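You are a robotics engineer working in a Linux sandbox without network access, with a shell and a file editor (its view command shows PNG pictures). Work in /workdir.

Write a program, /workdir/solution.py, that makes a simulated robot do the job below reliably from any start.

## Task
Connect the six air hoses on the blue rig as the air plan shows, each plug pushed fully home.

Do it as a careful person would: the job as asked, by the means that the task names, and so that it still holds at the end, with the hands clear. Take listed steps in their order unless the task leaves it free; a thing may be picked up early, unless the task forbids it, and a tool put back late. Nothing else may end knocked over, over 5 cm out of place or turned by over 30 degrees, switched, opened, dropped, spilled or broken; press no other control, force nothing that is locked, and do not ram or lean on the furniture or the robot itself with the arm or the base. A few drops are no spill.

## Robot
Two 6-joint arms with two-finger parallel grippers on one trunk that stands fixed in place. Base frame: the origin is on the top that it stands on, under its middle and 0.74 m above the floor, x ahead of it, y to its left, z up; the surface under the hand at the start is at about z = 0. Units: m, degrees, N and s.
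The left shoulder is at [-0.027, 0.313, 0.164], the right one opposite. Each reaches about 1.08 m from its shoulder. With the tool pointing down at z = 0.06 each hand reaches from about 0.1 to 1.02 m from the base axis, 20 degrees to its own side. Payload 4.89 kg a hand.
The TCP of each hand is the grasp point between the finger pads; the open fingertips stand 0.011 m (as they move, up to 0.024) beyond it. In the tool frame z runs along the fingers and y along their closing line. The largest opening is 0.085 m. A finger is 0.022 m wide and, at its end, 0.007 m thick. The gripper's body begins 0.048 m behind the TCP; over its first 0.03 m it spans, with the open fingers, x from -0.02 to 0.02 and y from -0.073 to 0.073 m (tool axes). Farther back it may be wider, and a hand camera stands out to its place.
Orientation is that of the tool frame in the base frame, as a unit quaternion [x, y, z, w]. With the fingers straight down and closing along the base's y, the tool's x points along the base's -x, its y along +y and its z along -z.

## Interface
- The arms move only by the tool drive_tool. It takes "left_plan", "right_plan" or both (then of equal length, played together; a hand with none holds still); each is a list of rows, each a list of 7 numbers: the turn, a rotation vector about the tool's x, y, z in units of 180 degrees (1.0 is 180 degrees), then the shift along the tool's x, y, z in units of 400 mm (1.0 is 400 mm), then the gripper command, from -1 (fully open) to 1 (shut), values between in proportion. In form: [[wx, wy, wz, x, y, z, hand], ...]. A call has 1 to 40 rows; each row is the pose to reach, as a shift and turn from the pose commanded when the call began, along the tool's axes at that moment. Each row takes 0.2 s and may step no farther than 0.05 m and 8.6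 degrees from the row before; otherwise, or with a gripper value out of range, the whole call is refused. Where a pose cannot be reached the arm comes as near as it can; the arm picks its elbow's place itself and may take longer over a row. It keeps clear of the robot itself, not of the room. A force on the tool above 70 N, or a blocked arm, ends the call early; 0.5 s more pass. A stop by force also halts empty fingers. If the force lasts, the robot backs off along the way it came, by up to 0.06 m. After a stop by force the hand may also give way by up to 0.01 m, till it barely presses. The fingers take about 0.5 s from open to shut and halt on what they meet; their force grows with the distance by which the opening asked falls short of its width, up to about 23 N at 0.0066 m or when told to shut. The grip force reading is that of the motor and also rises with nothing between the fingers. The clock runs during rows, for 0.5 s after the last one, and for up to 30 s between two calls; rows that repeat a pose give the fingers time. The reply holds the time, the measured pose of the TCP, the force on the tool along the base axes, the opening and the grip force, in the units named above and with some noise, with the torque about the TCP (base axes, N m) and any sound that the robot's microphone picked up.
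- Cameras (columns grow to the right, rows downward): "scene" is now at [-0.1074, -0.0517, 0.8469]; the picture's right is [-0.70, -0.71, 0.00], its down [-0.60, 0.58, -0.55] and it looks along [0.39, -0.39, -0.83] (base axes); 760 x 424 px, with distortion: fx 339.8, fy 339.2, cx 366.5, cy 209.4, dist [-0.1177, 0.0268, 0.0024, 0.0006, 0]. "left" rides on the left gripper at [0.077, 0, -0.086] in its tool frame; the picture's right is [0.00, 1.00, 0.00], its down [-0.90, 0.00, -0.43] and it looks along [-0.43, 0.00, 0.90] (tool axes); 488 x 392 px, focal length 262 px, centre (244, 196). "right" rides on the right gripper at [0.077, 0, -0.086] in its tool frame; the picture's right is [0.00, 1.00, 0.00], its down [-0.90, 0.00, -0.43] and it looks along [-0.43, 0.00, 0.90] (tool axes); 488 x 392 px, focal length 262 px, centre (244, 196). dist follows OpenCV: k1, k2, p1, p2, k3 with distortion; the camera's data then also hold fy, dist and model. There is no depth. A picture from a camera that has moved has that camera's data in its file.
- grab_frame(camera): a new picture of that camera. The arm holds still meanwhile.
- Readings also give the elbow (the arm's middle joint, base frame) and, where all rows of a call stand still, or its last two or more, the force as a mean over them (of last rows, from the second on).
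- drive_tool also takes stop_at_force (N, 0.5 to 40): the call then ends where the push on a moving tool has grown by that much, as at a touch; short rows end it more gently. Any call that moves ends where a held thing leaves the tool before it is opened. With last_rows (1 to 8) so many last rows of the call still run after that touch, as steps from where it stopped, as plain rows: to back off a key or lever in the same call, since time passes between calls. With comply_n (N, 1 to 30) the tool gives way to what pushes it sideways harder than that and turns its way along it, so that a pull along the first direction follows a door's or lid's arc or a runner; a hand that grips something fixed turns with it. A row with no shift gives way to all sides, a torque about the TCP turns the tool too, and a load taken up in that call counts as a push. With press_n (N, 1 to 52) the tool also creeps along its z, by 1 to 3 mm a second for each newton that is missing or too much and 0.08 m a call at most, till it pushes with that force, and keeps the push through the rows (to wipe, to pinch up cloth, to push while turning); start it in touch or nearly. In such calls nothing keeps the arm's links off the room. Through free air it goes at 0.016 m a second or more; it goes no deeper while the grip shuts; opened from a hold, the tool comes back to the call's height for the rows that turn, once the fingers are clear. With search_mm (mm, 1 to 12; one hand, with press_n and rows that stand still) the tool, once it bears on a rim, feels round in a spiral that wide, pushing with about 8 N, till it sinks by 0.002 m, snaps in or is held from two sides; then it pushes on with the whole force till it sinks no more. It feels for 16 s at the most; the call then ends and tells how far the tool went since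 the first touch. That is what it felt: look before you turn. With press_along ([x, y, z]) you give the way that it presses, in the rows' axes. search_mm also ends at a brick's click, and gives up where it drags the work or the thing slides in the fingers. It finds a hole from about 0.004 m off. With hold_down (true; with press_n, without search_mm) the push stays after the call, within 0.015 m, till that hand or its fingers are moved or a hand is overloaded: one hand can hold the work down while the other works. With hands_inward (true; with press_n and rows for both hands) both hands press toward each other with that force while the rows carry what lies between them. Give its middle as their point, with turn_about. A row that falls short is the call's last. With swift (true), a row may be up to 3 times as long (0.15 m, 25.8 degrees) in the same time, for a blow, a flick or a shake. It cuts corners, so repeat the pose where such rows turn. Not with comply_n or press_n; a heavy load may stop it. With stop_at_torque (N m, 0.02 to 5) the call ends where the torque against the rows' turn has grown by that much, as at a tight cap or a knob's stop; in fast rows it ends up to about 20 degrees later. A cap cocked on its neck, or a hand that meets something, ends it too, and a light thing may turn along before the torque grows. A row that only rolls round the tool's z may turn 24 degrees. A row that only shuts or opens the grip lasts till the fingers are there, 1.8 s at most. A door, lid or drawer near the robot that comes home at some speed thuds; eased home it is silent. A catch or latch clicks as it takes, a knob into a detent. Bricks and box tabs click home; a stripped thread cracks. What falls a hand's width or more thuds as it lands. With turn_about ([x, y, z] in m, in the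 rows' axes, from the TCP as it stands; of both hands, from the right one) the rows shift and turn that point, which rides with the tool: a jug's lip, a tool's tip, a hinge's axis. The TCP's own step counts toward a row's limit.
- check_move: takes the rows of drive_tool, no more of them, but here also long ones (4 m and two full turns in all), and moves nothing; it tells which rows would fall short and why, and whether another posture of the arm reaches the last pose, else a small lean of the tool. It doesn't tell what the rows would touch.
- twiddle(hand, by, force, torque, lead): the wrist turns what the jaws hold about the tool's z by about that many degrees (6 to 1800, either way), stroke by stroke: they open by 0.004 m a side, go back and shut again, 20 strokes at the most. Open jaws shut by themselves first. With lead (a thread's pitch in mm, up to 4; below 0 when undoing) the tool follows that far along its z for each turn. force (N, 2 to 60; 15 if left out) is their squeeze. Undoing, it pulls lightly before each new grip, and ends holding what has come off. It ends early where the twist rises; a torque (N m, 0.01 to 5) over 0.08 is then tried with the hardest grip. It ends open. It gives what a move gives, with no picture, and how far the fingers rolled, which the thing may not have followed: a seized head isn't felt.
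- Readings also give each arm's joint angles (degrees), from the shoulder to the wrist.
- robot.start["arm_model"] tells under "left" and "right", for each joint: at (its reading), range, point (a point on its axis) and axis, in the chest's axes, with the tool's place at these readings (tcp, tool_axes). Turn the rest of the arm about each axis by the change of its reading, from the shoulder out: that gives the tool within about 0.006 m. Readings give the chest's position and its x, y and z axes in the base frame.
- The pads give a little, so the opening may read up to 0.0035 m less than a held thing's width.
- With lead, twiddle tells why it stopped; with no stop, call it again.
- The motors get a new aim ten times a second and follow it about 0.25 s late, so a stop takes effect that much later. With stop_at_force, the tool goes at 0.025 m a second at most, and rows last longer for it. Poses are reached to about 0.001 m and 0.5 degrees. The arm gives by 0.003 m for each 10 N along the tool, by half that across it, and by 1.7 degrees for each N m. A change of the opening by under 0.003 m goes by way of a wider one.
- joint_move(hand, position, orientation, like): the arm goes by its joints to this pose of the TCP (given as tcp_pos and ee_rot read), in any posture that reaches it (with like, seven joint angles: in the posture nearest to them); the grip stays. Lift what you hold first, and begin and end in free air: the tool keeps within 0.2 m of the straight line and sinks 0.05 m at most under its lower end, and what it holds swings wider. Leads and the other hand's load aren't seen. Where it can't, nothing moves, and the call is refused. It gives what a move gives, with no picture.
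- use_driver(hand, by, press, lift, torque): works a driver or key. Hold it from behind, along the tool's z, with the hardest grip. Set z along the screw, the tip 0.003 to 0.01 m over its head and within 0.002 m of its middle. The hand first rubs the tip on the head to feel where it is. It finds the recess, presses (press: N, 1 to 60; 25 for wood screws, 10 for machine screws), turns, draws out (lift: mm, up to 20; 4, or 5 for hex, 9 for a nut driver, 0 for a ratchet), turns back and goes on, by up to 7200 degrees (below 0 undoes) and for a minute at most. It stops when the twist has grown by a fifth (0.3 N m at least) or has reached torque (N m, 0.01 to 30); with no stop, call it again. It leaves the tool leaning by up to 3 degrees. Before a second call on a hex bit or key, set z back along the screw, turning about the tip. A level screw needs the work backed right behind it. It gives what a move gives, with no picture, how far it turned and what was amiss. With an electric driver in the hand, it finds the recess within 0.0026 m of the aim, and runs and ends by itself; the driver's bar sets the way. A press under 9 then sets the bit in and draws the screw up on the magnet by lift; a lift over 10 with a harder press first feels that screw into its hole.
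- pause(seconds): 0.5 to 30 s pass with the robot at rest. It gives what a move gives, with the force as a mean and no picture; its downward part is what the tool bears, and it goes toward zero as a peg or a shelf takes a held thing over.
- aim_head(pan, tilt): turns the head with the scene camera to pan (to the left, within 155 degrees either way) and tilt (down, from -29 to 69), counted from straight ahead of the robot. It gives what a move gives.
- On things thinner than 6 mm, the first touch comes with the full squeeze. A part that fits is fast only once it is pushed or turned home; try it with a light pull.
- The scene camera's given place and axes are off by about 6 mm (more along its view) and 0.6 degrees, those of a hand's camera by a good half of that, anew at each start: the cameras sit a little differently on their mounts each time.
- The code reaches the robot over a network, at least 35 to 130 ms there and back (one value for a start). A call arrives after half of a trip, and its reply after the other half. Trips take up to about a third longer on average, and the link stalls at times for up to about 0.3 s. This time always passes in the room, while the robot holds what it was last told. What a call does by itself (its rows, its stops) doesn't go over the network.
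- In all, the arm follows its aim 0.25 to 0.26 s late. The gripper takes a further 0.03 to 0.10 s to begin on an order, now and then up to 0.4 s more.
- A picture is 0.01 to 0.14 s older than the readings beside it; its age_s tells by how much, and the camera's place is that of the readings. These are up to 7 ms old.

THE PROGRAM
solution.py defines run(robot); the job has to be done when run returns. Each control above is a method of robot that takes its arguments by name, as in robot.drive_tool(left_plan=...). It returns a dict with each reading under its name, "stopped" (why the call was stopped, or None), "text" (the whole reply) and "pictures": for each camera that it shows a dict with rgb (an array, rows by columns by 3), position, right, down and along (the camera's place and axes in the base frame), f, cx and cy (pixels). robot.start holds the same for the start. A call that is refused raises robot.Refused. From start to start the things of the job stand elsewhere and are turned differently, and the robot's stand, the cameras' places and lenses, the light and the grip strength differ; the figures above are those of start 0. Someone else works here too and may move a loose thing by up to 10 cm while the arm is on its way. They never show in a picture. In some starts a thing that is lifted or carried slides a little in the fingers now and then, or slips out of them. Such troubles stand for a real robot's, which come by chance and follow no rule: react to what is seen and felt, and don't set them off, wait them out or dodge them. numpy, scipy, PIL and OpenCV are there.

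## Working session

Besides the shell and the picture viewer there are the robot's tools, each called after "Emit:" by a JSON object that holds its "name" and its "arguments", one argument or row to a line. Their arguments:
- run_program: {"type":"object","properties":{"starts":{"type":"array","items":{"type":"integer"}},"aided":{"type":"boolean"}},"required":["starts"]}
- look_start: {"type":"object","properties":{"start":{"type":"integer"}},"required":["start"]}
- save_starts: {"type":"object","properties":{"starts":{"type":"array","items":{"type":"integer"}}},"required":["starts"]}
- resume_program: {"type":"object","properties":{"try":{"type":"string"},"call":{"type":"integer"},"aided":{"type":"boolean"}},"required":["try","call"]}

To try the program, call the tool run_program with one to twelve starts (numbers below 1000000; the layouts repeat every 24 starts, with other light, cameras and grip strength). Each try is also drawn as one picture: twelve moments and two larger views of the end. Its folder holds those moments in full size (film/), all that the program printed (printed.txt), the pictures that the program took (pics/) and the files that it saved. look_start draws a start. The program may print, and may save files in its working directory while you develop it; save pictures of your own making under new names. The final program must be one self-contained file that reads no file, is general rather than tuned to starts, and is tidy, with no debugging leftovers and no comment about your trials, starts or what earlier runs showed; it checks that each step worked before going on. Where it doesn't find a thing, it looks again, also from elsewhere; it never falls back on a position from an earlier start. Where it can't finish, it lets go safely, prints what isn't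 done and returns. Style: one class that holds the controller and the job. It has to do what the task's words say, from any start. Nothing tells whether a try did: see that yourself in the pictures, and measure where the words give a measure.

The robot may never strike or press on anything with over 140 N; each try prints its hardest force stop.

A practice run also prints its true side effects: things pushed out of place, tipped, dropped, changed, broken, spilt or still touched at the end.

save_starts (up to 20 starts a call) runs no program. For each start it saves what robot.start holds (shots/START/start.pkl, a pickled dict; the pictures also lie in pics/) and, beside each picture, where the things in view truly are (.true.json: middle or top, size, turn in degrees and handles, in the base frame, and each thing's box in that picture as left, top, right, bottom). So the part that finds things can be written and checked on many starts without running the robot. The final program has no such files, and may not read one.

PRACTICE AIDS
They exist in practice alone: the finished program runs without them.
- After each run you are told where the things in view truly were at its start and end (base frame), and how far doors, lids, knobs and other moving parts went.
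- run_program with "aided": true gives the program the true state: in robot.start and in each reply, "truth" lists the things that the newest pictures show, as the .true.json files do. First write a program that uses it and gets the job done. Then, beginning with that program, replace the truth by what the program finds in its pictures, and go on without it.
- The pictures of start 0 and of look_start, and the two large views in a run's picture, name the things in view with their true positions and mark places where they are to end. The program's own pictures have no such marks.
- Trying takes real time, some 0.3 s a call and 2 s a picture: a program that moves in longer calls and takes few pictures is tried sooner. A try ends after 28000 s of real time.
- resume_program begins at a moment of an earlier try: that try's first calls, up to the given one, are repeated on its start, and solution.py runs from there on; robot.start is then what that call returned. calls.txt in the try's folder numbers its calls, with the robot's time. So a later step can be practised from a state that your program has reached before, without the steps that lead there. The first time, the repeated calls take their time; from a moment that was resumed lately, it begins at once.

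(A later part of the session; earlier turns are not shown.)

```bash
cd /workdir; cat src/c_plugs.py
```

```text
    # ------------------------------------------------------------------ finding plugs

    def tint(self, view, colour):
        """How much each pixel looks like this colour, from 0 to 1."""
        if colour not in view.maps:
            rgb = cv2.GaussianBlur(view.rgb.astype(np.float32), (0, 0), 0.6) / self.white[view.camera]
            hue, saturation, value = cv2.split(cv2.cvtColor(rgb, cv2.COLOR_RGB2HSV))
            sheen = 1.5 / (value + 1) + 0.25 * ramp(np.abs(hue - TINTS["blue"][0]), 40, 20)
            if colour == "black":
                level = cv2.blur(cv2.morphologyEx(cv2.medianBlur(value, 5), cv2.MORPH_CLOSE, np.ones((35, 35))), (25, 25))
                level = np.maximum(level, 0.6 * np.median(value[view.clear > 0.5]))
                like = ramp(value / level, 0.8, 0.5) * ramp(saturation - sheen, 0.13, 0.06)
            elif colour == "blackest":
                darkest = cv2.erode(cv2.medianBlur(value, 5), cv2.getStructuringElement(cv2.MORPH_ELLIPSE, (17, 17)))
                like = self.tint(view, "black") * ramp(value / (darkest + 3), 1.9, 1.3)
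            elif colour == "steel":
                like = ramp(saturation - sheen, 0.13, 0.07)
            else:
                off = np.radians(hue - TINTS[colour][0])
                like = ramp(saturation * np.cos(off) / TINTS[colour][1], 0.3, 0.8)
                like *= ramp(saturation * np.abs(np.sin(off)), *((0.06, 0.025) if colour == "blue" else (0.16, 0.08)))
            view.maps[colour] = like.astype(np.float32)
        return view.maps[colour]

    def sleeve_votes(self, colour, views, points, blind):
        """How well a sleeve-sized blob with brass nearby shows at each point.

        A picture that doesn't see a point counts against it with the share given as blind.
        """
        votes, weights = 0, 0.05
        for view in views:
            pixels = project(view, points)
            seen = visible(view, points, colour)
            if seen.max() < 0.5:
                continue
            scale = view.lens[0, 0] / np.median((points[seen > 0.5] - view.pos) @ view.rot[2])
            mask = view.clear if colour == "black" else 1
            core, wide = (cv2.GaussianBlur(self.tint(view, name) * mask, (0, 0), scale * size)
                          for name, size in ((colour, 0.0035), (BESIDE[colour], 0.011)))
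            reach = 2 * int(scale * 0.02) + 1
            brass = cv2.dilate(cv2.GaussianBlur(self.tint(view, "brass"), (0, 0), scale * 0.002), np.ones((reach, reach)))
            weight = min(scale / 600, 1.5) ** 2
            votes = votes + weight * seen * sample((core - 0.7 * wide) * ramp(brass, -0.2, 0.5), pixels)
            weights = weights + weight * np.maximum(seen, blind)
        return votes / weights + np.zeros(len(points))

    def plug_scores(self, colour, views, shoulder, along, blind=0.0):
        """How well plugs at these poses fit the pictures, from 0 to 1."""
        sleeve = ((-0.0045, 0.0054), (0, 0.007), (0.0045, 0.0054), (-0.0105, 0), (0.0105, 0))
        spots = np.array([(t, *side) for side in sleeve for t in (-0.020, -0.012, -0.004)]
                         + [(t, 0, 0.0037) for t in (0.011, 0.018, 0.025)]
                         + [(-0.0285, -0.0015, 0.004), (-0.0285, 0.0015, 0.004), (-0.039, 0, 0.003)])
        total, weights = 0, 0.05
        for view in views:
            across = cross(along, unit(shoulder - view.pos))
            axes = np.stack([along, unit(across), cross(along, unit(across))], -2)
            points = shoulder[..., None, :] + spots @ axes
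            pixels = project(view, points)
            like = sample(self.tint(view, colour), pixels)
            rows = like[..., :9].reshape(like.shape[:-1] + (3, 3)).mean(-1)
            stray = sample(self.tint(view, BESIDE[colour]), pixels[..., 9:18, :])
            fill = 0.5 * rows.mean(-1) + 0.5 * np.minimum(rows[..., 0], rows[..., 2])
            brass = sample(self.tint(view, "brass"), pixels[..., 18:20, :]).mean(-1)
            clear = visible(view, points[..., [0, 1, 18, 15, 16, 17], :], colour)
            steel = sample(self.tint(view, "steel"), pixels[..., 15:18, :]) * (1 - 0.7 * stray[..., 6:])
            steel = (0.5 + (steel - 0.5) * clear[..., 3:]).mean(-1)
            score = (fill * (1 - 0.6 * stray[..., :6].mean(-1)) * ramp(brass, -0.25, 0.7) * ramp(steel, -0.7, 0.6)
                     * ramp(like[..., 20], -2, 0.5))
            seen = clear[..., :3].min(-1) * ramp(np.linalg.norm(across, axis=-1), 0, 0.7)
            weight = np.minimum(0.45 / np.linalg.norm(shoulder - view.pos, axis=-1), 1.5) ** 2
            total, weights = total + weight * seen * score, weights + weight * np.maximum(seen, blind)
        return total / weights

    @staticmethod
    def draw_plug(sight, eye, shoulder, along, blur):
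        """Which share of each line of sight meets the plug's stem, sleeve, cone and first bit of hose."""
        cosine = sight @ along
        sine = np.sqrt(np.maximum(1 - cosine ** 2, 0.02))
        offset = shoulder - eye
        aside = np.abs(sight @ cross(offset, along)) / sine
        place = (cosine * (sight @ offset) - offset @ along) / sine ** 2
        shares = []
        for start, end, radius in (STEM, SLEEVE, CONE, STUB):
            cap = np.abs(cosine) * np.sqrt(np.maximum(radius ** 2 - aside ** 2, 0))
            edges = (radius - aside, (place - start) * sine + cap, (end - place) * sine + cap)
            shares.append(np.prod([0.5 + 0.5 * np.tanh(edge / blur) for edge in edges], 0))
        rest = 1.0
        for k in (3, 2, 1, 0) if offset @ along > 0 else (0, 1, 2, 3):
            shares[k], rest = shares[k] * rest, rest * (1 - shares[k])
        return shares

    def fit_plug(self, colour, views, shoulder, along, prior):
        """Refines a plug's pose against the pictures; prior(shoulder, along) gives further errors to keep small."""
        for softness in (2.0, 0.9):
            patches = []
            for view in views:
                scale = view.lens[0, 0] / max((shoulder - view.pos) @ view.rot[2], 0.05)
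                ends = np.clip(project(view, shoulder + np.outer([-0.028, 0.008], along)), -999, 999).round().astype(int)
                area = cv2.line(np.zeros(view.clear.shape, np.uint8), *map(tuple, ends.tolist()), 1, int(0.024 * scale) + 2)
                distance = np.linalg.norm(shoulder - view.pos)
                free = view.clear > 0.9 if colour == "black" else view.to_robot > distance + 0.02
                v, u = np.nonzero(area * free * (view.range > distance - 0.03))
                keep = (u + v) % 2 == 0 if len(u) > 1200 else slice(None)
                u, v = u[keep], v[keep]
                if len(u) < 30:
                    continue
                sight, blur = rays(view, np.stack([u, v], -1)), softness / scale
                weight = 1 - self.draw_plug(sight, view.pos, shoulder + 0.001 * along, along, blur)[0] * (colour == "black")
                for name in [name for name in self.seated if self.seated[name] == colour]:
                    weight *= ramp(sum(self.draw_plug(sight, view.pos, self.port(name, view.camera), -UP, 0.001)), 0.2, 0.02)
                maps = [self.tint(view, name)[v, u] for name in (colour, BESIDE[colour], "brass")]
                patches.append((view.pos, sight, blur, weight, *maps))
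            base, axes = shoulder, frame(along, np.roll(along, 1) + 0.3)

            def pose(x):
                return base + x[:3] * 0.001, unit(axes @ [x[3] * 0.03, x[4] * 0.03, 1])

            def errors(x):
                out = [prior(*pose(x)), 0.02 * x]
                for eye, sight, blur, weight, like, stray, brass in patches:
                    _, sleeve, cone, stub = self.draw_plug(sight, eye, *pose(x), blur)
                    if colour == "yellow":
                        out += [weight * (sleeve + stub + cone - np.maximum(like, brass))]
                    else:
                        excess = (sleeve + stub) * (1 - like) - (1 - sleeve - stub) * stray
                        out += [weight * excess, 0.7 * weight * (cone - brass)]
                return np.concatenate(out)

            shoulder, along = pose(least_squares(errors, np.zeros(5), max_nfev=12, xtol=1e-2, ftol=1e-3).x)
        return shoulder, along

    @staticmethod
    def lying_prior(lying):
        return lambda shoulder, along: (shoulder[2] + along[2] * np.array([0, -0.024]) - 0.007) / (0.002 if lying else 1.0)

    def find_plugs(self, colour, views, centre, size, lying, count=6):
        """The plugs of one colour that the pictures show in a box, best first."""
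        step = max(0.003, np.sqrt(size[0] * size[1]) / (110 if lying else 55))
        axes = [c + np.arange(-s, s + 1e-6, step) for c, s in zip(centre, size)]
        points = np.stack(np.meshgrid(*axes), -1).reshape(-1, 3)
        held = [(*self.held_pose(hold, self.joints(hand))[0], 0.024) for hand, hold in self.held.items()
                if hold.ready and not self.home(colour)]
        seated = np.vstack([self.seated_plugs(views[-1].camera)] + held)
        points = points[np.minimum(np.minimum(self.off_rig(points), points[:, 2]), off_spheres(points, seated)) > 0.003]
        blind = 0.0 if lying else 0.5
        votes = self.sleeve_votes(colour, views, points, blind)
        if lying:
            ways = heading(np.arange(0, 360, 10))
        else:
            height = np.linspace(-0.998, 0.6, 350)
            ways = heading(137.508 * np.arange(350)) * np.sqrt(1 - height[:, None] ** 2) + UP * height[:, None]
        shifts = np.array([0.006, 0.009, 0.012, 0.015, 0.018])[:, None, None]
        guesses = []
        for _ in range(3 * count):
            if votes.max() < 0.12:
                break
            middle = points[votes.argmax()]
            votes[np.linalg.norm(points - middle, axis=1) < 0.011] = 0
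            shoulders, alongs = np.broadcast_arrays(middle + shifts * ways, ways)
            scores = self.plug_scores(colour, views, shoulders, alongs, blind)
            k = np.unravel_index(scores.argmax(), scores.shape)
            guesses.append((scores[k], shoulders[k], alongs[k]))

        plugs = []
        for score, shoulder, along in sorted(guesses, key=lambda guess: -guess[0])[:count]:
            if score > 0.15:
                shoulder, along = self.fit_plug(colour, views, shoulder, along, self.lying_prior(lying))
                score = float(self.plug_scores(colour, views, shoulder, along, blind))
                plugs.append(plug_at(colour, *laid_flat(shoulder, along, 0.0025), score))
        plugs.sort(key=lambda plug: -plug.score)
        return [plug for k, plug in enumerate(plugs) if plug.score > 0.3 and off_spheres(plug.middle, seated) > 0.002
                and all(np.linalg.norm(plug.middle - other.middle) > 0.011 for other in plugs[:k])]

    def hose_evidence(self, colour, views, points, ways):
        """How well a thin line of this colour shows at these points and runs these ways, from 0 to 1."""
        total, weights = 0, 0.05
        for view in views:
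            across = 0.008 * unit(cross(ways, points - view.pos))
            middle, left, right = sample(self.tint(view, colour), project(view, [points, points + across, points - across]))
            weight = visible(view, points, colour) * np.minimum(0.45 / np.linalg.norm(points - view.pos, axis=-1), 1.2) ** 2
            total, weights = total + weight * np.sqrt(np.maximum(middle - 0.5 * (left + right), 0)), weights + weight
        return (total / weights) ** 2

    def trace(self, plug, twin, views):
        """Follows a hose through the pictures from one of its plugs, toward the other if that is known."""
        count = 39
        step = HOSE_LENGTH / count
        bends = np.array([(0, 0, 1)] + [UP + np.tan(bend) * way for bend, number in ((0.12, 4), (0.26, 8), (0.45, 12), (0.68, 12))
                                        for way in heading(np.arange(number) * 360 / number)])
        views = sorted(views, key=lambda view: -visible(view, plug.shoulder - np.outer([0, 0.08, 0.16], plug.along)).sum()
                       / np.linalg.norm(view.pos - plug.shoulder))[:4]
        lines, ways, scores = (plug.shoulder + CONE[0] * plug.along)[None, None], -plug.along[None], np.zeros(1)
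        for k in range(count):
            ways = unit(bends) @ frame(ways, UP + [1e-3, 0, 0]).transpose(0, 2, 1)
            points = lines[:, -1:] + step * ways
            points[..., 2] = np.maximum(points[..., 2], WIDTHS["hose"] / 2)
            ways = unit(points - lines[:, -1:])
            scores = scores[:, None] + self.hose_evidence(plug.colour, views, points, ways)
            scores -= (bends[:, :2] ** 2).sum(-1) + 0.12 * ramp(points[..., 2], 0.003, 0.012)
            if twin is not None:
                rest = np.linalg.norm(points - twin.shoulder - CONE[0] * twin.along, axis=-1)
                scores -= 20 * np.maximum(rest - (count - k) * step, 0)
            order = np.argsort(-scores, None)[:2500]
            cells = np.hstack([points.reshape(-1, 3)[order] // 0.003, ways.reshape(-1, 3)[order] // 0.25]) @ 31.0 ** np.arange(6)
            keep = np.unravel_index(order[np.sort(np.unique(cells, return_index=True)[1])[:400]], scores.shape)
            lines, ways, scores = np.hstack([lines[keep[0]], points[keep][:, None]]), ways[keep], scores[keep]
        return lines[0]
```

```bash
cd /workdir; cat src/d_plan.py
```

```text
    # ------------------------------------------------------------------ choosing a grasp

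    def arches(self, but=None, berth=0.007):
        """The hoses off the table but one, each as a hindrance."""
        stiffness = 1 + np.linspace(-1, 1, 31) ** 4
        return [hindrance(hose, stiffness * (1 if self.connected(colour) else 3), berth)
                for colour, hose in self.hoses.items() if colour != but]

    def strewn(self, plug):
        """The loose hoses round something that is to be gripped, as a hindrance."""
        points = np.vstack([np.zeros((0, 3))] + [hose.outline[::2] for hose in self.lying.values()])
        aside = np.linalg.norm(cross(points - plug.middle, plug.along), axis=1)
        distance = np.linalg.norm(points - plug.middle, axis=1)
        points = points[(distance < 0.18) & ((aside > 0.005) | (distance > 0.06))]
        return [hindrance(points, 3)] if len(points) else []

    @staticmethod
    def brushing(hand, q, hoses):
        """For rows of joint angles, a cost for how deeply the hand would push into these hoses."""
        part, centres, radius = arm_spheres(hand, q, GRASP_GAP)
        centres, reach = centres[..., part > 2, :], np.float32(radius[part > 2, None])
        camera = np.float32(1 + 0.7 * (arm_model(GRASP_GAP)[1][part > 2, 6:7] > 0.03))
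        depths = [((reach + hose.berth - distances(centres, hose.points)) * camera).max((-2, -3)) * hose.weight for hose in hoses]
        return 30 * sum(depth.max(-1, initial=0) for depth in depths)

    def pose_costs(self, hand, points, rots, hoses, other=None):
        """For rows of poses that the hand passes through: how tight they are; infinite where one isn't possible.

        The other arm counts as parked unless its joint angles are given.
        """
        q = inverse(hand, points, rots)
        fingertips = points[..., 2] + finger_reach(GRASP_GAP) * rots[..., 2, 2] - 0.012 * np.abs(rots[..., 2, 1])
        usable = ((q >= JOINT_LOW) & (q <= JOINT_HIGH)).all((-1, -2)) & (np.abs(np.diff(q, axis=-2)).max((-1, -2)) < 1)
        usable &= ((fingertips > 0) & (rots[..., 2, 2] < 0.3)).all(-1)
        q, out = q[usable], np.full(usable.shape, np.inf)
        if not usable.any():
            return out
        margins = self.margins(hand, q, GRASP_GAP, other=self.parking[OTHER[hand]] if other is None else other).min(-2)
        cost = 0.5 * ramp(margins[..., 2:9].min(-1), 0.025, 0) + 0.5 * ramp(np.abs(np.sin(q[..., 4])).min(-1), 0.55, 0.3)
        cost += 0.5 * ramp(np.minimum(q - JOINT_LOW, JOINT_HIGH - q).min((-1, -2)), 0.15, 0)
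        cost += 0.4 * ramp(margins[..., [1, 10]].min(-1), 0.004, 0)
        free = margins.min(-1) >= 0
        cost[free] += self.brushing(hand, q[free], hoses)
        out[usable] = np.where(free, cost, np.inf)
        return out

    def ground(self, points):
        """The height of the rig or the table under these points."""
        return np.max([box[4] * (box_distance((points - self.rig) * LEVEL - UP, box) < 0) for box in RIG_BOXES], 0)

    def grasps(self, hand, plug, part, hoses, other=None):
        """The ways in which a hand can go in to grip this part of a plug."""
        spot = plug.middle - 0.035 * (part == "hose") * plug.along
        height = spot[2] - self.ground(spot)
        depths = (0.012, 0.007) if height > 0.015 else (np.clip(height - 0.001, 0.002, 0.006),)
        grips = [(*grip_pose(part, *grip, depth), 0.3 * (depth < depths[0])) for grip in GRIPS[part] for depth in depths]
        at, axes, shallow = map(np.array, zip(*grips))
        frames = frame(plug.along, UP + [1e-3, 0, 0]) @ frame(UP, heading(np.arange(0, 360, 15)))
        way_in = at[:, None] - np.array([[0], [0.035], [LEAD_IN]]) * axes[:, None, :, 2]
        points, rots = plug.shoulder + way_in @ frames.transpose(0, 2, 1)[:, None], frames[:, None] @ axes
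        costs = self.pose_costs(hand, points, rots[:, :, None], hoses, other) + shallow
        q = inverse(hand, points[:, :, 0], rots)
        return [SimpleNamespace(cost=costs[i, k], hand=hand, plug=plug, part=part, frame=frames[i], at=at[k], axes=axes[k],
                                q=q[i, k], ready=part != "hose") for i, k in np.argwhere(np.isfinite(costs))]

    @remembered
    def fit_table(self, hold, port, second):
        """For each azimuth, the cost of pushing a plug held like this into a port, and the joint angles on the way."""
        home, upright, z = self.port(port, hold.hand), plug_frame(AZIMUTHS), hold.axes[:, 2]
        way = hold.at - np.vstack([np.outer(DESCENT, UP), RELEASE * z, RELEASE * z + 0.07 * unit(UP + z)])
        poses = home + way @ upright.transpose(0, 2, 1), (upright @ hold.axes)[:, None]
        hoses = self.arches(hold.plug.colour)
        hoses += [hindrance(hose_curve(self.port(twin_port(port)), -UP, home, -UP), 1.5)] * second
        costs = self.pose_costs(hold.hand, *poses, hoses) + 0.2 * abs(z[2] - 0.7)
        costs += sum(0.8 * ramp(heading(AZIMUTHS) @ side, 0.7, 1) for name, side in self.blocked if name == port)
        return costs, np.nan_to_num(inverse(hold.hand, *poses))

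    @remembered
    def fit_goals(self, hold, helper=None):
        """Where a hand can go to fit its plug, with a helper's hand waiting near: costs, ports, joint angles of each."""
        hand, colour, rows = hold.hand, hold.plug.colour, []
        for port in self.free_ports(colour):
            costs, way = self.fit_table(hold, port, helper is None)
            usable = np.flatnonzero(costs < costs.min() + 1.5)
            if helper is None:
                rows += [(costs[k], port, way[k, 0]) for k in usable]
            elif len(usable):
                later = min(np.sort(self.fit_table(usual_hold(hand, colour, "sleeve", grip), twin_port(port), True)[0])[:2].mean()
                            for grip in GRIPS["sleeve"])
                q, waiting = self.waiting_places(helper, port)
                bearings = unit((self.held_pose(helper, q)[0] - self.port(port)) * LEVEL)
                for k in usable[::len(usable) // 15 + 1] if len(q) and np.isfinite(later) else []:
                    apart = arms_apart(hand, way[k, [0, -1], None], GRASP_GAP, q, GRASP_GAP).min(0)
                    total = costs[k] + later + waiting + ramp(apart, 0.05, 0) + ramp(bearings @ heading(AZIMUTHS[k]), 0.1, 0.9)
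                    rows += [(total[i], port, way[k, 0], q[i]) for i in np.argsort(total + 99 * (apart < 0.003))[:8] if apart[i] > 0.003]
        rows = sorted(rows, key=lambda row: row[0])[:100]
        return [np.array(column) for column in zip(*rows)] or [np.zeros(0)]

    def fitting_cost(self, hand, colour, hold=None):
        """The least cost of fitting the free plugs of a hose with this hand, the next of them with this hold."""
        helper = [] if self.home(colour) else [usual_hold(OTHER[hand], colour, "stem", (0, 1))]
        holds = [hold] if hold else [usual_hold(hand, colour, "sleeve", grip) for grip in GRIPS["sleeve"]]
        return min(np.append(self.fit_goals(hold, *helper)[0], [9, 9])[:2].mean() for hold in holds)

    def clutter(self, option, views):
        """How much of other hoses and plugs shows where the fingers would come down."""
        tips = option.at[2] + finger_reach(GRASP_GAP) * option.axes[2, 2]
        beside = option.plug.shoulder + np.array([(-0.003, y, tips + z) for y in (-0.02, -0.016, -0.012, 0.012, 0.016, 0.02)
                                                  for z in np.arange(-0.015, 0.016, 0.003)]) @ option.frame.T
        shares = [np.max([sample(self.tint(view, colour), project(view, beside)) for colour in PLAN], 0).mean()
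                  for view in views if visible(view, beside).mean() > 0.9]
        return min(shares, default=0.05)

    def misses(self, option):
        """How often a grasp like this one has failed."""
        return sum(old.hand == option.hand and np.linalg.norm(old.plug.middle - option.plug.middle) < 0.012
                   and old.frame[:, 0] @ option.frame[:, 0] > 0.8 for old in self.missed)

    def handles(self, hose):
        """Places along a lying hose, each as the plug that would be gripped there by its hose."""
        found = []
        for k in range(3, len(hose.line) - 3, 2):
            point, along = hose.line[k], hose.ways[k] * (1 if 2 * k > len(hose.line) else -1)
            if point[2] < 0.009:
                point, along = point * LEVEL + WIDTHS["hose"] / 2 * UP, unit(along * LEVEL)
            tail = HOSE_LENGTH * max(k / len(hose.line), 1 - k / len(hose.line))
            if hose.seen[k] > 0.4:
                found.append(plug_at(hose.plugs[0].colour, point + 0.047 * along, along, 0.8 * hose.seen[k], tail=tail))
        return found

    def choose_pick(self, hands, colour, views):
        """The best way to pick up a hose, or the free end of one; it also settles which hand is to fit the plugs."""
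        plugs = [self.loose[colour]] if colour in self.loose else self.lying[colour].plugs
        ideal = {hand: self.fitting_cost(hand, colour) for hand in self.rig_fit}
        for parts in (("sleeve", "stem"), ("sleeve", "stem", "hose")):
            options = []
            for hand, part in product(hands, parts):
                fitter = {"sleeve": hand, "stem": OTHER[hand], "hose": min(ideal, key=ideal.get)}[part]
                if ideal.get(fitter, 9) > min(ideal.values()) + 3:
                    continue
                for plug in plugs + (self.handles(self.lying[colour]) if part == "hose" and colour in self.lying else []):
                    for option in self.grasps(hand, plug, part, self.arches() + self.strewn(plug)):
                        option.fitter, later = fitter, ideal[fitter] + {"sleeve": PASSING, "stem": 0.2, "hose": 2 * PASSING}[part]
                        if part == "sleeve":
                            option.ready = self.fitting_cost(hand, colour, option) < later
                            later = min(later, self.fitting_cost(hand, colour, option))
                        option.cost += later + self.stem_cost(option) + 1 - plug.score + 1.2 * self.misses(option)
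                        options.append(option)
            options = sorted(options, key=lambda option: option.cost)[:30]
            for option in options if colour in self.lying else []:
                option.cost += 8 * self.clutter(option, views)
            options.sort(key=lambda option: option.cost)
            best = next((option for option in options if self.lifting(option, option.q) is not None), None)
            if best and best.cost < min(ideal.values()) + 2 * PASSING:
                break
        return best

    @staticmethod
    def stem_cost(option):
        """How much a grip on the stem is in the way of the hand that is to take the sleeve."""
        return (option.part == "stem") * (0.3 * (option.axes[2, 0] < 0) + 0.5 * max(option.axes[2, 2], 0))

    def catches(self, hand, plug, other, twist):
        """The ways for the empty hand to take the plug that the other one offers at these joint angles, best first."""
        colour, giver = plug.colour, self.held[OTHER[hand]]
        hoses = self.arches(colour, 0.03) + [hindrance(self.hose_to(plug, other), 3)]
        options = self.grasps(hand, plug, "sleeve" if hand == self.fitter else "stem", hoses, other)
        for option in options:
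            option.later = self.fitting_cost(hand, colour, option) if hand == self.fitter else 0
            option.cost += option.later + self.stem_cost(option) + self.misses(option)
            option.cost += 0.02 * np.abs(option.q - self.joints(hand)).max() ** 2
        options.sort(key=lambda option: option.cost)
        sides = [option.frame.tobytes() for option in options]
        options = [option for k, option in enumerate(options) if sides[:k].count(sides[k]) < 3 and option.later < 9][:30]
        for option in options:
            starts = [(option, option.q)] + [(giver, other)] * (not self.home(colour))
            starts.sort(key=lambda start: start[0].hand != self.fitter)
            if starts[0][0].hand == self.fitter and all(hold.ready for hold, _ in starts):
                option.cost += min([entry[0] for entry in self.fittings(starts, twist, 8)], default=9) - option.later
        return sorted(options, key=lambda option: option.cost)

    # ------------------------------------------------------------------ choosing where to carry a plug

    def free_ports(self, colour):
        return [name for name in PLAN[colour] if name not in self.seated]

    def connected(self, colour):
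        return not self.free_ports(colour)

    def home(self, colour):
        """The plugs of a hose that are home, each as its shoulder and axes."""
        return [(self.port(name), plug_frame(0)) for name in PLAN[colour] if name in self.seated]

    @staticmethod
    def held_pose(hold, q):
        """The shoulder and axes of a held plug at these joint angles."""
        p, rot = forward(hold.hand, q)
        axes = rot @ hold.axes.T
        return p - axes @ hold.at, axes

    def offered(self, hold, q):
        """The plug that a hand offers to the other: the one it holds if the first is home, else the one that hangs."""
        (shoulder, axes), plug = self.held_pose(hold, q), hold.plug
        if self.home(plug.colour):
            return plug_at(plug.colour, shoulder, axes[:, 2], doubt=0.025)
        return plug_at(plug.colour, hanging_from(shoulder, axes[:, 2], plug.tail), -UP, doubt=0.09)

    def hose_to(self, plug, q=None):
        """The curve of a hose from its plug that is home, or else is held at these joint angles, to this one."""
        ends = self.home(plug.colour) or [self.held_pose(hold, self.joints(hand) if q is None else q)
                                          for hand, hold in self.held.items()]
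        return hose_curve(ends[0][0], ends[0][1][:, 2], plug.shoulder, plug.along)

    def strain(self, moves):
        """For holds with rows of joint angles along the first axis: the length of hose needed, and the twist gained."""
        ends = self.home(moves[0][0].plug.colour) + [self.held_pose(hold, q) for hold, q in moves]
        if len(ends) < 2:
            return np.zeros(moves[0][1].shape[:-1]), np.zeros(moves[0][1].shape[1:-1])
        length, angle = hose_strain(*ends)
        return length + HOSE_LENGTH - min(hold.plug.tail for hold, _ in moves), wrap(np.diff(angle, axis=0)).sum(0)

    def move_costs(self, moves, twist, weight):
        """For holds with their joint angles and goals: the cost of going there straight, and the hose's twist then."""
        t = np.linspace(0, 1, 17).reshape((-1,) + (1,) * moves[0][2].ndim)
        length, gained = self.strain([(hold, q + t * (goals - q)) for hold, q, goals in moves])
        travel = sum(np.abs((goals - q) * JOINT_WEIGHT).max(-1) ** 2 for _, q, goals in moves)
        return 0.04 * travel + weight * (twist + gained) ** 2 + ramp(length.max(0), 0.28, 0.4), twist + gained

    def fittings(self, starts, twist, count):
        """From holds with their joint angles, the fitter's first: so many goals over a port, with that port; best first."""
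        if not len(self.fit_goals(*[hold for hold, _ in starts])[0]):
            return []
        costs, ports, *goals = self.fit_goals(*[hold for hold, _ in starts])
        costs = costs + self.move_costs([(*start, goal) for start, goal in zip(starts, goals)], twist, 0.15)[0]
        best = np.argsort(costs)[:count]
        if len(starts) == 2:
            own, other = [q + np.linspace(0.1, 0.9, 6)[:, None, None] * (goal[best] - q) for (_, q), goal in zip(starts, goals)]
            costs[best] += ramp(arms_apart(starts[0][0].hand, own, GRASP_GAP, other, GRASP_GAP), 0, -0.06).sum(0) / 3
        return [(costs[k], {hold.hand: goal[k] for (hold, _), goal in zip(starts, goals)}, str(ports[k]))
                for k in best[np.argsort(costs[best])]]

    def poises(self, hold, shoulders, frames, other=None):
        """Of these poses for a held plug, the possible ones: their joint angles and costs."""
        points, rots = shoulders + frames @ hold.at, frames @ hold.axes
        way = points[:, None] - np.array([[0], [LEAD_IN]]) * rots[:, None, :, 2]
        costs = self.pose_costs(hold.hand, way, rots[:, None], self.arches(hold.plug.colour, 0.02), other)
        q, costs = inverse(hold.hand, points, rots)[np.isfinite(costs)], costs[np.isfinite(costs)]
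        solid, soft = self.load_margins(hold, q, False)
        return q[solid > 0.02], (costs + 1.5 * ramp(soft, 0.05, 0))[solid > 0.02]

    @remembered
    def waiting_places(self, hold, port):
        """Where a hand can hold its plug while the other plug of the hose goes down into a port."""
        bearing, out, height, swing, pitch, roll = self.rng.uniform((0, 0.06, 0.13, -70, 0, 0), (360, 0.24, 0.3, 70, 100, 360),
                                                                    (9000, 6)).T
        shoulders = self.port(port) * LEVEL + out[:, None] * heading(bearing) + height[:, None] * UP
        frames = plug_frame(bearing + swing, pitch, roll)
        needed = [hose_strain((self.port(port) + rise * UP, plug_frame(0)), (shoulders, frames))[0] for rise in (0, DESCENT[0])]
        keep = np.max(needed, 0) < hold.plug.tail - 0.045
        q, costs = self.poises(hold, shoulders[keep], frames[keep])
        best = np.argsort(costs + self.rng.uniform(0, 0.5, len(q)))[:160]
        return q[best], costs[best]

    def showing_places(self, hold):
        """Where a hand can hold its plug so that the other one hangs in the open, best low over the bare table."""
        samples = self.rng.uniform((0.22, -0.35, 0.17, 0, 85, 0), (self.rig[0] + 0.2, 0.35, 0.4, 360, 150, 360), (6000, 6))
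        tips, frames = samples[:, :3] - STEM[1] * UP, plug_frame(*samples[:, 3:].T)
        keep = np.min([self.off_rig(tips), self.off_card(tips), off_spheres(tips, self.hose_points(hold.plug.colour)),
                       off_spheres(tips, MAST) - 0.08], 0) > 0.12
        q, costs = self.poises(hold, (samples[:, :3] - hanging_from(0, frames[..., 2], hold.plug.tail))[keep], frames[keep])
        shoulders = self.held_pose(hold, q)[0]
        below = shoulders * LEVEL
        bare = np.min([self.off_rig(below), self.off_card(below), off_spheres(below, self.feet()), below[:, 1] - self.rig[1] + 0.45], 0)
        return q, costs + 0.6 * ramp(bare, 0.15, 0) + shoulders[:, 2] - 0.4

    def meetings(self, hold):
        """Goals for a hand at which the other one can take the plug that it offers, best first."""
        hand, seats = hold.hand, [name for name in PLAN[hold.plug.colour] if name in self.seated]
        q, costs = self.waiting_places(hold, *seats) if seats else self.showing_places(hold)
        travel, twists = self.move_costs([(hold, self.joints(hand), q)], self.twist, 0.03)
        costs, found = costs + travel, []
        for k in np.argsort(costs + self.rng.uniform(0, 0.6, len(q)))[:40]:
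            options = self.catches(OTHER[hand], self.offered(hold, q[k]), q[k], twists[k])
            if options:
                found.append((costs[k] + np.mean([option.cost for option in options[:3]]) + 1 / len(options), {hand: q[k]}))
            if len(found) == 16:
                break
        return sorted(found, key=lambda entry: entry[0])

    def partings(self, hold):
        """Goals for both hands at which this plug is held where it would hang from the other anyway, best first."""
        keeper, found = self.held[OTHER[hold.hand]], []
        q, costs = self.showing_places(keeper)
        costs = costs + 0.04 * np.abs((q - self.joints(keeper.hand)) * JOINT_WEIGHT).max(-1) ** 2
        for k in np.argsort(costs)[:16]:
            shoulder, axes = self.held_pose(keeper, q[k])
            frames = plug_frame(*self.rng.uniform(0, (360, 45, 360), (150, 3)).T)
            own, total = self.poises(hold, hanging_from(shoulder, axes[:, 2], hold.plug.tail) + 0.015 * UP, frames, q[k])
            if len(own):
                moves = [(hold, self.joints(hold.hand), own), (keeper, self.joints(keeper.hand), q[k, None])]
                total += costs[k] + self.move_costs(moves, self.twist, 0.05)[0]
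                found.append((total.min(), {hold.hand: own[total.argmin()], keeper.hand: q[k]}))
        return sorted(found, key=lambda entry: entry[0])

    # ------------------------------------------------------------------ carrying

    def load_margins(self, hold, q, hanging):
        """The free distance of a held plug, and of one that hangs from it, from solid things and from other hoses."""
        shoulder, axes = self.held_pose(hold, q)
        load, width = [shoulder + t * axes[..., 2] for t in (-0.01, 0.012, 0.028)], [0.008] * 3
        if hanging:
            far = hanging_from(shoulder, axes[..., 2], hold.plug.tail) - STEM[1] * UP
            load, width = load + [shoulder + t * (far - shoulder) for t in (0.5, 0.75, 1)], width + [0.04] * 3
        load = np.stack(load, -2)
        fixed = np.vstack([self.seated_plugs(hold.hand), MAST] + [self.body(hand)[:4] for hand in HANDS]
                          + [self.body(hand) for hand in HANDS if hand not in self.held])
        solid = np.min([self.off_rig(load), self.off_card(load), load[..., 2], off_spheres(load, fixed)], 0)
        return (solid - width).min(-1), (off_spheres(load, self.hose_points(hold.plug.colour)) - width).min(-1)

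    def hose_margin(self, moves):
        """For holds with rows of joint angles: how far their hose is from winding round a hand."""
        plug = moves[0][0].plug
        ends = [(shoulder, axes[..., 2]) for shoulder, axes in self.home(plug.colour) + [self.held_pose(*move) for move in moves]]
        ends += [(hanging_from(*ends[0], plug.tail), -UP)]
        curve, margins = hose_curve(*ends[0], *ends[1])[:, 4:-4:2, None], []
        for hold, q in moves:
            part, centres, radius = arm_spheres(hold.hand, q, WIDTHS["sleeve"])
            margins += [(np.linalg.norm(curve - centres[:, None, part > 2], axis=-1) - radius[part > 2]).min((1, 2)),
                        -0.05 * (link_axes(q)[:, 5, 2] - 0.4)]
        return np.min(margins, 0)

    def carry_margins(self, steps, room):
        """The margins of the arms that hold a hose, of its plugs, and of its length, for rows of their joint angles."""
        moves = [(self.held[hand], q) for hand, q in steps.items()]
        hanging = len(self.free_ports(moves[0][0].plug.colour)) > len(moves)
        columns = [HOSE_LENGTH - 0.025 - self.strain(moves)[0], self.hose_margin(moves) if room else np.ones(len(moves[0][1]))]
        for hold, q in moves:
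            solid, soft = self.load_margins(hold, q, hanging)
            columns += [self.margins(hold.hand, q, room=room, other=steps.get(OTHER[hold.hand]), but=hold.plug.colour),
                        solid, soft if room else solid]
        return np.column_stack(columns)

    def lifting(self, hold, q):
        """Steps that raise a plug from these joint angles till it, or one that hangs from it, is clear; None if none do."""
        hand, (shoulder, _), (p, rot) = hold.hand, self.held_pose(hold, q), forward(hold.hand, q)
        outward = unit((p - self.body(hand)[0, :3]) * LEVEL)
        drifts = [heading(180) * 0.45] * int(self.off_card(shoulder) < 0.15) + [0 * outward, 0.2 * outward, -0.3 * outward]
        heights = (0.118, 0.105, shoulder[2] + 0.01) if self.home(hold.plug.colour) else (0.32, 0.22, 0.13, 0.05)
        for height, drift in product(heights, drifts):
            rise = height - shoulder[2]
            if rise < 0.009:
                return q[None]
            steps = inverse(hand, p + np.linspace(0.008 * UP, rise * (UP + drift), 20), rot[None])
            free = self.clearance(hand, steps, gap=WIDTHS["sleeve"], other=self.parking[OTHER[hand]])
            if free.min() > -0.002 and np.abs(np.diff(steps, axis=0)).max() < 0.5:
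                return steps
        return None

    def plan_carry(self, entries):
        """The first of these goals to which there is a way that doesn't wind the hose up, and the steps of that way."""
        for room, turns, count in ((0.015, 120, 3), (0.003, 200, 5), (0.0, 300, 8)):
            for entry in entries[:count]:
                hands = list(entry[1])

                def parted(q):
                    return {hand: q[:, 6 * k:6 * k + 6] for k, hand in enumerate(hands)}

                start, goal = np.concatenate([self.joints(hand) for hand in hands]), np.concatenate(list(entry[1].values()))
                steps = self.route(start, goal, np.tile(JOINT_WEIGHT, len(hands)), lambda q: self.carry_margins(parted(q), room), turns)
                if steps is not None:
                    twist = self.twist + self.strain([(self.held[hand], q) for hand, q in parted(steps).items()])[1]
                    if abs(twist) < max(4.2, abs(self.twist)) or not room:
                        return entry, parted(steps), twist
        raise Failed("no way to carry the hose on")
```

```bash
cd /workdir; sed -n 1,260p src/e_job.py
```

```text
    # ------------------------------------------------------------------ finding the hoses

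    def use(self, hand, gap):
        """Gives this hand the room to work, unless the other one holds a plug."""
        if OTHER[hand] not in self.held:
            self.park(OTHER[hand])
        self.working, self.gap[hand] = hand, gap

    def nearest_hand(self, place):
        return min(self.rig_fit, key=lambda hand: np.linalg.norm(self.body(hand)[0, :3] - place) + 0.1 * self.rng.random())

    def survey(self, side):
        """Pictures that cover the table on one side of the rig."""
        x, y = np.mgrid[-0.36:0.18:0.03, -0.015:0.53:0.03]
        spots = self.rig + np.stack([x, side * y, 0 * x + SLEEVE[2]], -1).reshape(-1, 3)
        spots = spots[np.min([self.off_rig(spots * LEVEL), self.off_card(spots), off_spheres(spots, self.feet())], 0) > 0.01]
        near, seen, tried = distances(spots, spots) < 0.16, np.zeros(len(spots)), np.zeros(len(spots))
        views = []
        for _ in range(5):
            need = np.interp(seen, (0, 1, 1.6), (1, 0.25, 0)) * 0.5 ** tried
            patch = near[np.argmax(near @ need)]
            if need[patch].sum() < 6:
                break
            targets = spots[patch & (need >= np.median(need[patch]))]
            reach = {hand: np.linalg.norm(self.body(hand)[0, :2] - targets.mean(0)[:2]) for hand in self.rig_fit}
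            for hand in sorted(reach, key=lambda hand: abs(reach[hand] - 0.4) + 0.15 * (hand != self.working)):
                self.use(hand, FULL_GAP)
                view = self.look_at(hand, targets, (0.38, 0.46), (55, 70, 88), lambda back, _: -2 * back[:, 2], 0.05)
                if view is not None:
                    views.append(view)
                    seen += visible(view, spots) * ramp(np.linalg.norm(spots - view.pos, axis=1), 0.7, 0.55)
                    break
            tried += patch
        return views

    def views_round(self, hand, targets, ranges, elevations, count):
        """Pictures of a wide place from several sides."""
        self.use(hand, FULL_GAP)
        views = []

        def cost(back, _):
            return sum(2 * ramp(back @ unit(view.pos - targets.mean(0)), 0.7, 1) for view in views) - back[:, 2]

        for _ in range(count):
            view = self.look_at(hand, targets, ranges, elevations, cost, 0.04)
            views += [view] * (view is not None)
        return views

    def find_hose(self, colour, views, centre, size):
        """Finds a hose that lies loose, with its plugs and its line, and says whether it did."""
        plugs = self.find_plugs(colour, views, centre * LEVEL + SLEEVE[2] * UP, (*size, 0), True)
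        if not plugs or plugs[0].score < 0.6:
            raised = self.find_plugs(colour, views, centre * LEVEL + 0.055 * UP, (*np.minimum(size, 0.22), 0.045), False)
            plugs = raised if raised and raised[0].score > max([0.5] + [plug.score for plug in plugs]) else plugs
        if not plugs or plugs[0].score < 0.4:
            self.lying.pop(colour, None)
            return False
        plugs = plugs[:1] + [plug for plug in plugs[1:] if np.linalg.norm(plug.middle - plugs[0].middle) < 0.25][:1]
        line = self.trace(plugs[0], plugs[1] if plugs[1:] and plugs[1].score > 0.5 else None, views)
        ways = unit(np.gradient(line, axis=0))
        seen = self.hose_evidence(colour, views, line, ways)
        sure = np.minimum(maximum_filter1d(seen, 3, origin=1), maximum_filter1d(seen, 3, origin=-1)) > 0.45
        sure &= distances(line, np.array([plug.shoulder + CONE[0] * plug.along for plug in plugs])).min(-1) > 0.009
        outline = [point + way * shift for point, way in zip(line[sure], ways[sure]) for shift in (-0.003, 0, 0.003)]
        outline = np.array(outline + [plug.shoulder + t * plug.along for plug in plugs if plug.score > 0.5 or plug is plugs[0]
                                      for t in np.r_[-0.021:-0.002:0.003, 0.004:0.03:0.003]])
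        self.lying[colour] = SimpleNamespace(plugs=plugs, line=line, ways=ways, seen=minimum_filter1d(seen, 3),
                                             outline=outline, under=[])
        return True

    def note_crossings(self, colour, views):
        """Records which hoses hide a bit of this one, in the pictures that look at that bit from most nearly above."""
        hose = self.lying[colour]
        weights = np.array([visible(view, hose.outline) * unit(view.pos - hose.outline)[:, 2] ** 8 for view in views])

        def share(name):
            like = [sample(self.tint(view, name), project(view, hose.outline)) for view in views]
            return (weights * like).sum(0) / (weights.sum(0) + 0.02)

        hose.under = [name for name, other in self.lying.items() if name != colour and np.any(
            (share(name) - share(colour) > 0.7) & (distances(hose.outline, other.outline).min(-1) < 0.025))]

    def find_hoses(self):
        """Surveys the table and the rig and finds all hoses that still lie there."""
        first, second = (1, -1) if self.working == "left" else (-1, 1)
        self.overview = self.survey(first) + self.survey(second)
        self.overview += self.views_round(self.working, np.array([self.port(name) for name in PORTS]), (0.36, 0.44), (60, 85), 2)
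        for colour in PLAN:
            if colour not in self.seated.values():
                self.find_hose(colour, self.overview, self.rig + (-0.04, 0.04, 0), (0.36, 0.57))
        for colour in self.lying:
            self.note_crossings(colour, self.overview)

    def close_views(self, hand, targets, preferred, elevations, views, count=2):
        """Adds pictures of a place, each from well apart of the others, till there are so many."""
        def cost(back, _):
            return preferred(back) + sum(3 * ramp(np.abs(back @ unit(view.pos - targets.mean(0))), 0.65, 0.95)
                                         for view in views)

        for _ in range(count - len(views)):
            view = self.look_at(hand, targets, (0.2, 0.25, 0.32), elevations, cost, room=0.02)
            views = views + [view] * (view is not None)
        if not views:
            raise Failed("no place to look from")
        return views

    def sight_lying(self, colour):
        """Picks the hand for a hose on the table and takes a close look with it."""
        if colour in self.fallen:
            place = self.fallen.pop(colour)
            views = self.views_round(self.nearest_hand(place), place + 0.14 * heading(np.arange(0, 360, 30)), (0.4, 0.46), (55, 70, 88), 3)
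            self.overview += views
            if views:
                self.find_hose(colour, views, place, (0.27, 0.27))
        if colour not in self.lying:
            self.find_hoses()
        if colour not in self.lying:
            raise Failed("the %s hose was not found" % colour)
        hose, option = self.lying[colour], self.choose_pick(HANDS, colour, self.overview)
        hand, aim = (option.hand, option.plug) if option else (self.working, hose.plugs[0])
        targets = np.vstack([aim.middle] + [plug.middle for plug in hose.plugs] + [hose.outline[::len(hose.outline) // 3]])
        self.use(hand, FULL_GAP)
        views = self.close_views(hand, targets, lambda back: 1.5 * np.abs(back @ aim.along) - back[:, 2], (45, 60, 75, 88), [])
        if not self.find_hose(colour, views, hose.plugs[0].middle, (0.15, 0.15)):
            raise Failed("the %s hose is not where it was" % colour)
        self.note_crossings(colour, views)
        return hand, views

    def pinned(self, plug, views):
        """Whether two pictures from well apart both show the plug."""
        backs = np.reshape([unit(view.pos - plug.middle) for view in views
                            if self.plug_scores(plug.colour, [view], plug.shoulder, plug.along) > 0.5], (-1, 3))
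        return np.abs(backs @ backs.T).min(initial=1) < 0.9

    def sight_plug(self, hand, colour):
        """Measures the pose of a hose's free or offered plug, from close by. Returns the pictures, or None if it isn't there."""
        guess, views = self.loose[colour], []
        self.use(hand, GRASP_GAP)
        for count in (2, 3, 4, 5):
            targets = guess.shoulder + np.outer([0, -0.015, -0.03], guess.along)
            views = self.close_views(hand, targets, lambda back: 1.5 * (back @ guess.along) ** 2, (5, 20, 32, 45, 60, 80), views, count)
            plugs = self.find_plugs(colour, views, guess.middle, np.full(3, max(guess.doubt, 0.03)), False, 4)
            for plug in plugs:
                if self.pinned(plug, views):
                    self.note_loose(plug)
                    return views
            if plugs and plugs[0].score > 0.45:
                guess = plug_at(colour, plugs[0].shoulder, plugs[0].along, doubt=max(guess.doubt * 0.7, 0.03))
            elif count > 2:
                break
        return None

    def sight_loose(self, colour):
        """Picks the hand for the free end of a hose whose other plug is home and takes a close look with it."""
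        if colour not in self.loose:
            self.search_loose(colour)
        option = self.choose_pick(HANDS, colour, [])
        hand = option.hand if option else self.working
        views = self.sight_plug(hand, colour)
        if views is None:
            self.mistaken.append(self.loose.pop(colour).middle)
            raise Failed("the free %s plug was not where it was expected" % colour)
        return hand, views

    def search_loose(self, colour):
        """Looks for the free plug of a half connected hose everywhere within the hose's reach."""
        base = self.home(colour)[0][0] * LEVEL
        views = self.views_round(self.nearest_hand(base), base + 0.14 * heading(np.arange(0, 360, 30)) + 0.02 * UP, (0.4, 0.46), (50, 65, 85), 4)
        plugs = []
        for height, size, lying in ((0.07, (0.1, 0.1, 0.063), False), (0.07, (0.31, 0.31, 0.063), False), (0.007, (0.31, 0.31, 0), True)):
            plugs += self.find_plugs(colour, views, base + height * UP, size, lying, 5) if views else []
        if not plugs:
            raise Failed("the free %s plug was not found" % colour)
        plug = max(plugs, key=lambda plug: plug.score - 0.25 * sum(np.linalg.norm(plug.middle - place) < 0.02 for place in self.mistaken))
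        self.note_loose(plug_at(colour, plug.shoulder, plug.along, doubt=0.04))

    def search_held(self, hold):
        """Looks for the plug that a hand offers everywhere round and under that hand. Says whether it was found."""
        colour, hand = hold.plug.colour, OTHER[hold.hand]
        size = np.array([0.12, 0.12, 0.12] if self.home(colour) else [0.16, 0.16, 0.22])
        centre = self.held_pose(hold, self.joints(hold.hand))[0] - (size[2] - 0.08) * UP
        targets = centre + 0.6 * size * np.array(list(product((-1, 1), repeat=3)))
        views = self.views_round(hand, targets, (0.33, 0.4, 0.47), (5, 20, 35, 50), 3)
        plugs = self.find_plugs(colour, views, centre, size, False) if views else []
        if plugs:
            self.note_loose(plug_at(colour, plugs[0].shoulder, plugs[0].along, doubt=0.04))
        return bool(plugs)

    def note_loose(self, plug):
        """Records where the plug is that is to be taken next, and the hose that leads to it."""
        self.loose[plug.colour], self.hoses[plug.colour] = plug, self.hose_to(plug)

    def note_held(self):
        """Records where the hose in the hands is."""
        hold = list(self.held.values())[-1]
        colour = hold.plug.colour
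        if len(self.held) == 1:
            self.note_loose(self.offered(hold, self.joints(hold.hand)))
        else:
            shoulder, axes = self.held_pose(hold, self.joints(hold.hand))
            self.loose.pop(colour, None)
            self.hoses[colour] = self.hose_to(plug_at(colour, shoulder, axes[:, 2]))

    # ------------------------------------------------------------------ handling a plug

    def sight_again(self, option, views):
        """The pose of what is to be gripped, from one more picture taken just before it."""
        plug, view = option.plug, self.look(option.hand)
        if plug.tail < HOSE_LENGTH:
            shifts = np.arange(-0.008, 0.0081, 0.001)[:, None] * option.frame[:, 1]
            points = plug.shoulder + shifts[:, None] - np.outer([0.039, 0.047, 0.055], plug.along)
            scores = self.hose_evidence(plug.colour, [view], points, plug.along).mean(-1)
            shoulder, along, score = plug.shoulder + shifts[scores.argmax()], plug.along, scores.max()
        else:
            prior = self.lying_prior(plug.middle[2] < 0.01)
            shoulder, along = self.fit_plug(plug.colour, views + [view], plug.shoulder, plug.along, prior)
            score = sample(self.tint(view, plug.colour), project(view, shoulder - np.outer([0.005, 0.012, 0.019], along))).max()
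            shoulder, along = laid_flat(shoulder, along, 0.0015)
        if score < 0.25 and visible(view, plug.middle, plug.colour) > 0.9:
            raise Failed("the %s hose is no longer there" % plug.colour)
        return shoulder, along

    def take(self, option, views):
        """Goes in to grip, and records how the thing sits in the fingers."""
        hand, rot = option.hand, option.frame @ option.axes
        self.use(hand, GRASP_GAP)
        try:
            self.go(hand, inverse(hand, option.plug.shoulder + option.frame @ option.at - LEAD_IN * rot[:, 2], rot), room=0.02)
            shoulder, along = self.sight_again(option, views) if views else (option.plug.shoulder, option.plug.along)
            axes = frame(along, option.frame[:, 0])
            goal, rot = shoulder + axes @ option.at, axes @ option.axes
            self.line(hand, goal - 0.03 * rot[:, 2], rot, hold=0, stop_at_force=8)
            if not self.line(hand, goal, step=0.005, hold=2, stop_at_force=8):
                self.line(hand, self.aim[hand][0] - 0.001 * rot[:, 2])
            p, rot = self.pose(hand)
            if np.linalg.norm(p - goal) < 0.004:
                self.line(hand, gap=0.0, hold=1)
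            if not self.holds(option):
                self.let_go(hand)
                raise Failed("the %s hose was missed" % option.plug.colour)
        except Failed:
            self.missed.append(option)
            raise
        flat = [1, 0, 1]
        option.at, option.axes = (p - shoulder) @ axes * flat, frame(rot[:, 2] @ axes * flat, rot[:, 0] @ axes * flat)
        self.held[hand] = option

    def holds(self, hold):
        """Whether the fingers have what they were meant to take."""
        excess = self.state[hold.hand + "_finger_gap"] - WIDTHS[hold.part]
        return self.gap[hold.hand] == 0 and -0.0035 < excess < 0.0015

    def let_go(self, hand):
        """Opens the fingers a little and takes them away."""
        self.held.pop(hand, None)
        self.line(hand, gap=GRASP_GAP - 0.002, hold=1)
        self.shift(hand, -RELEASE * self.aim[hand][1][:, 2], hold=0, stop_at_force=8)
        self.withdraw(hand)
```

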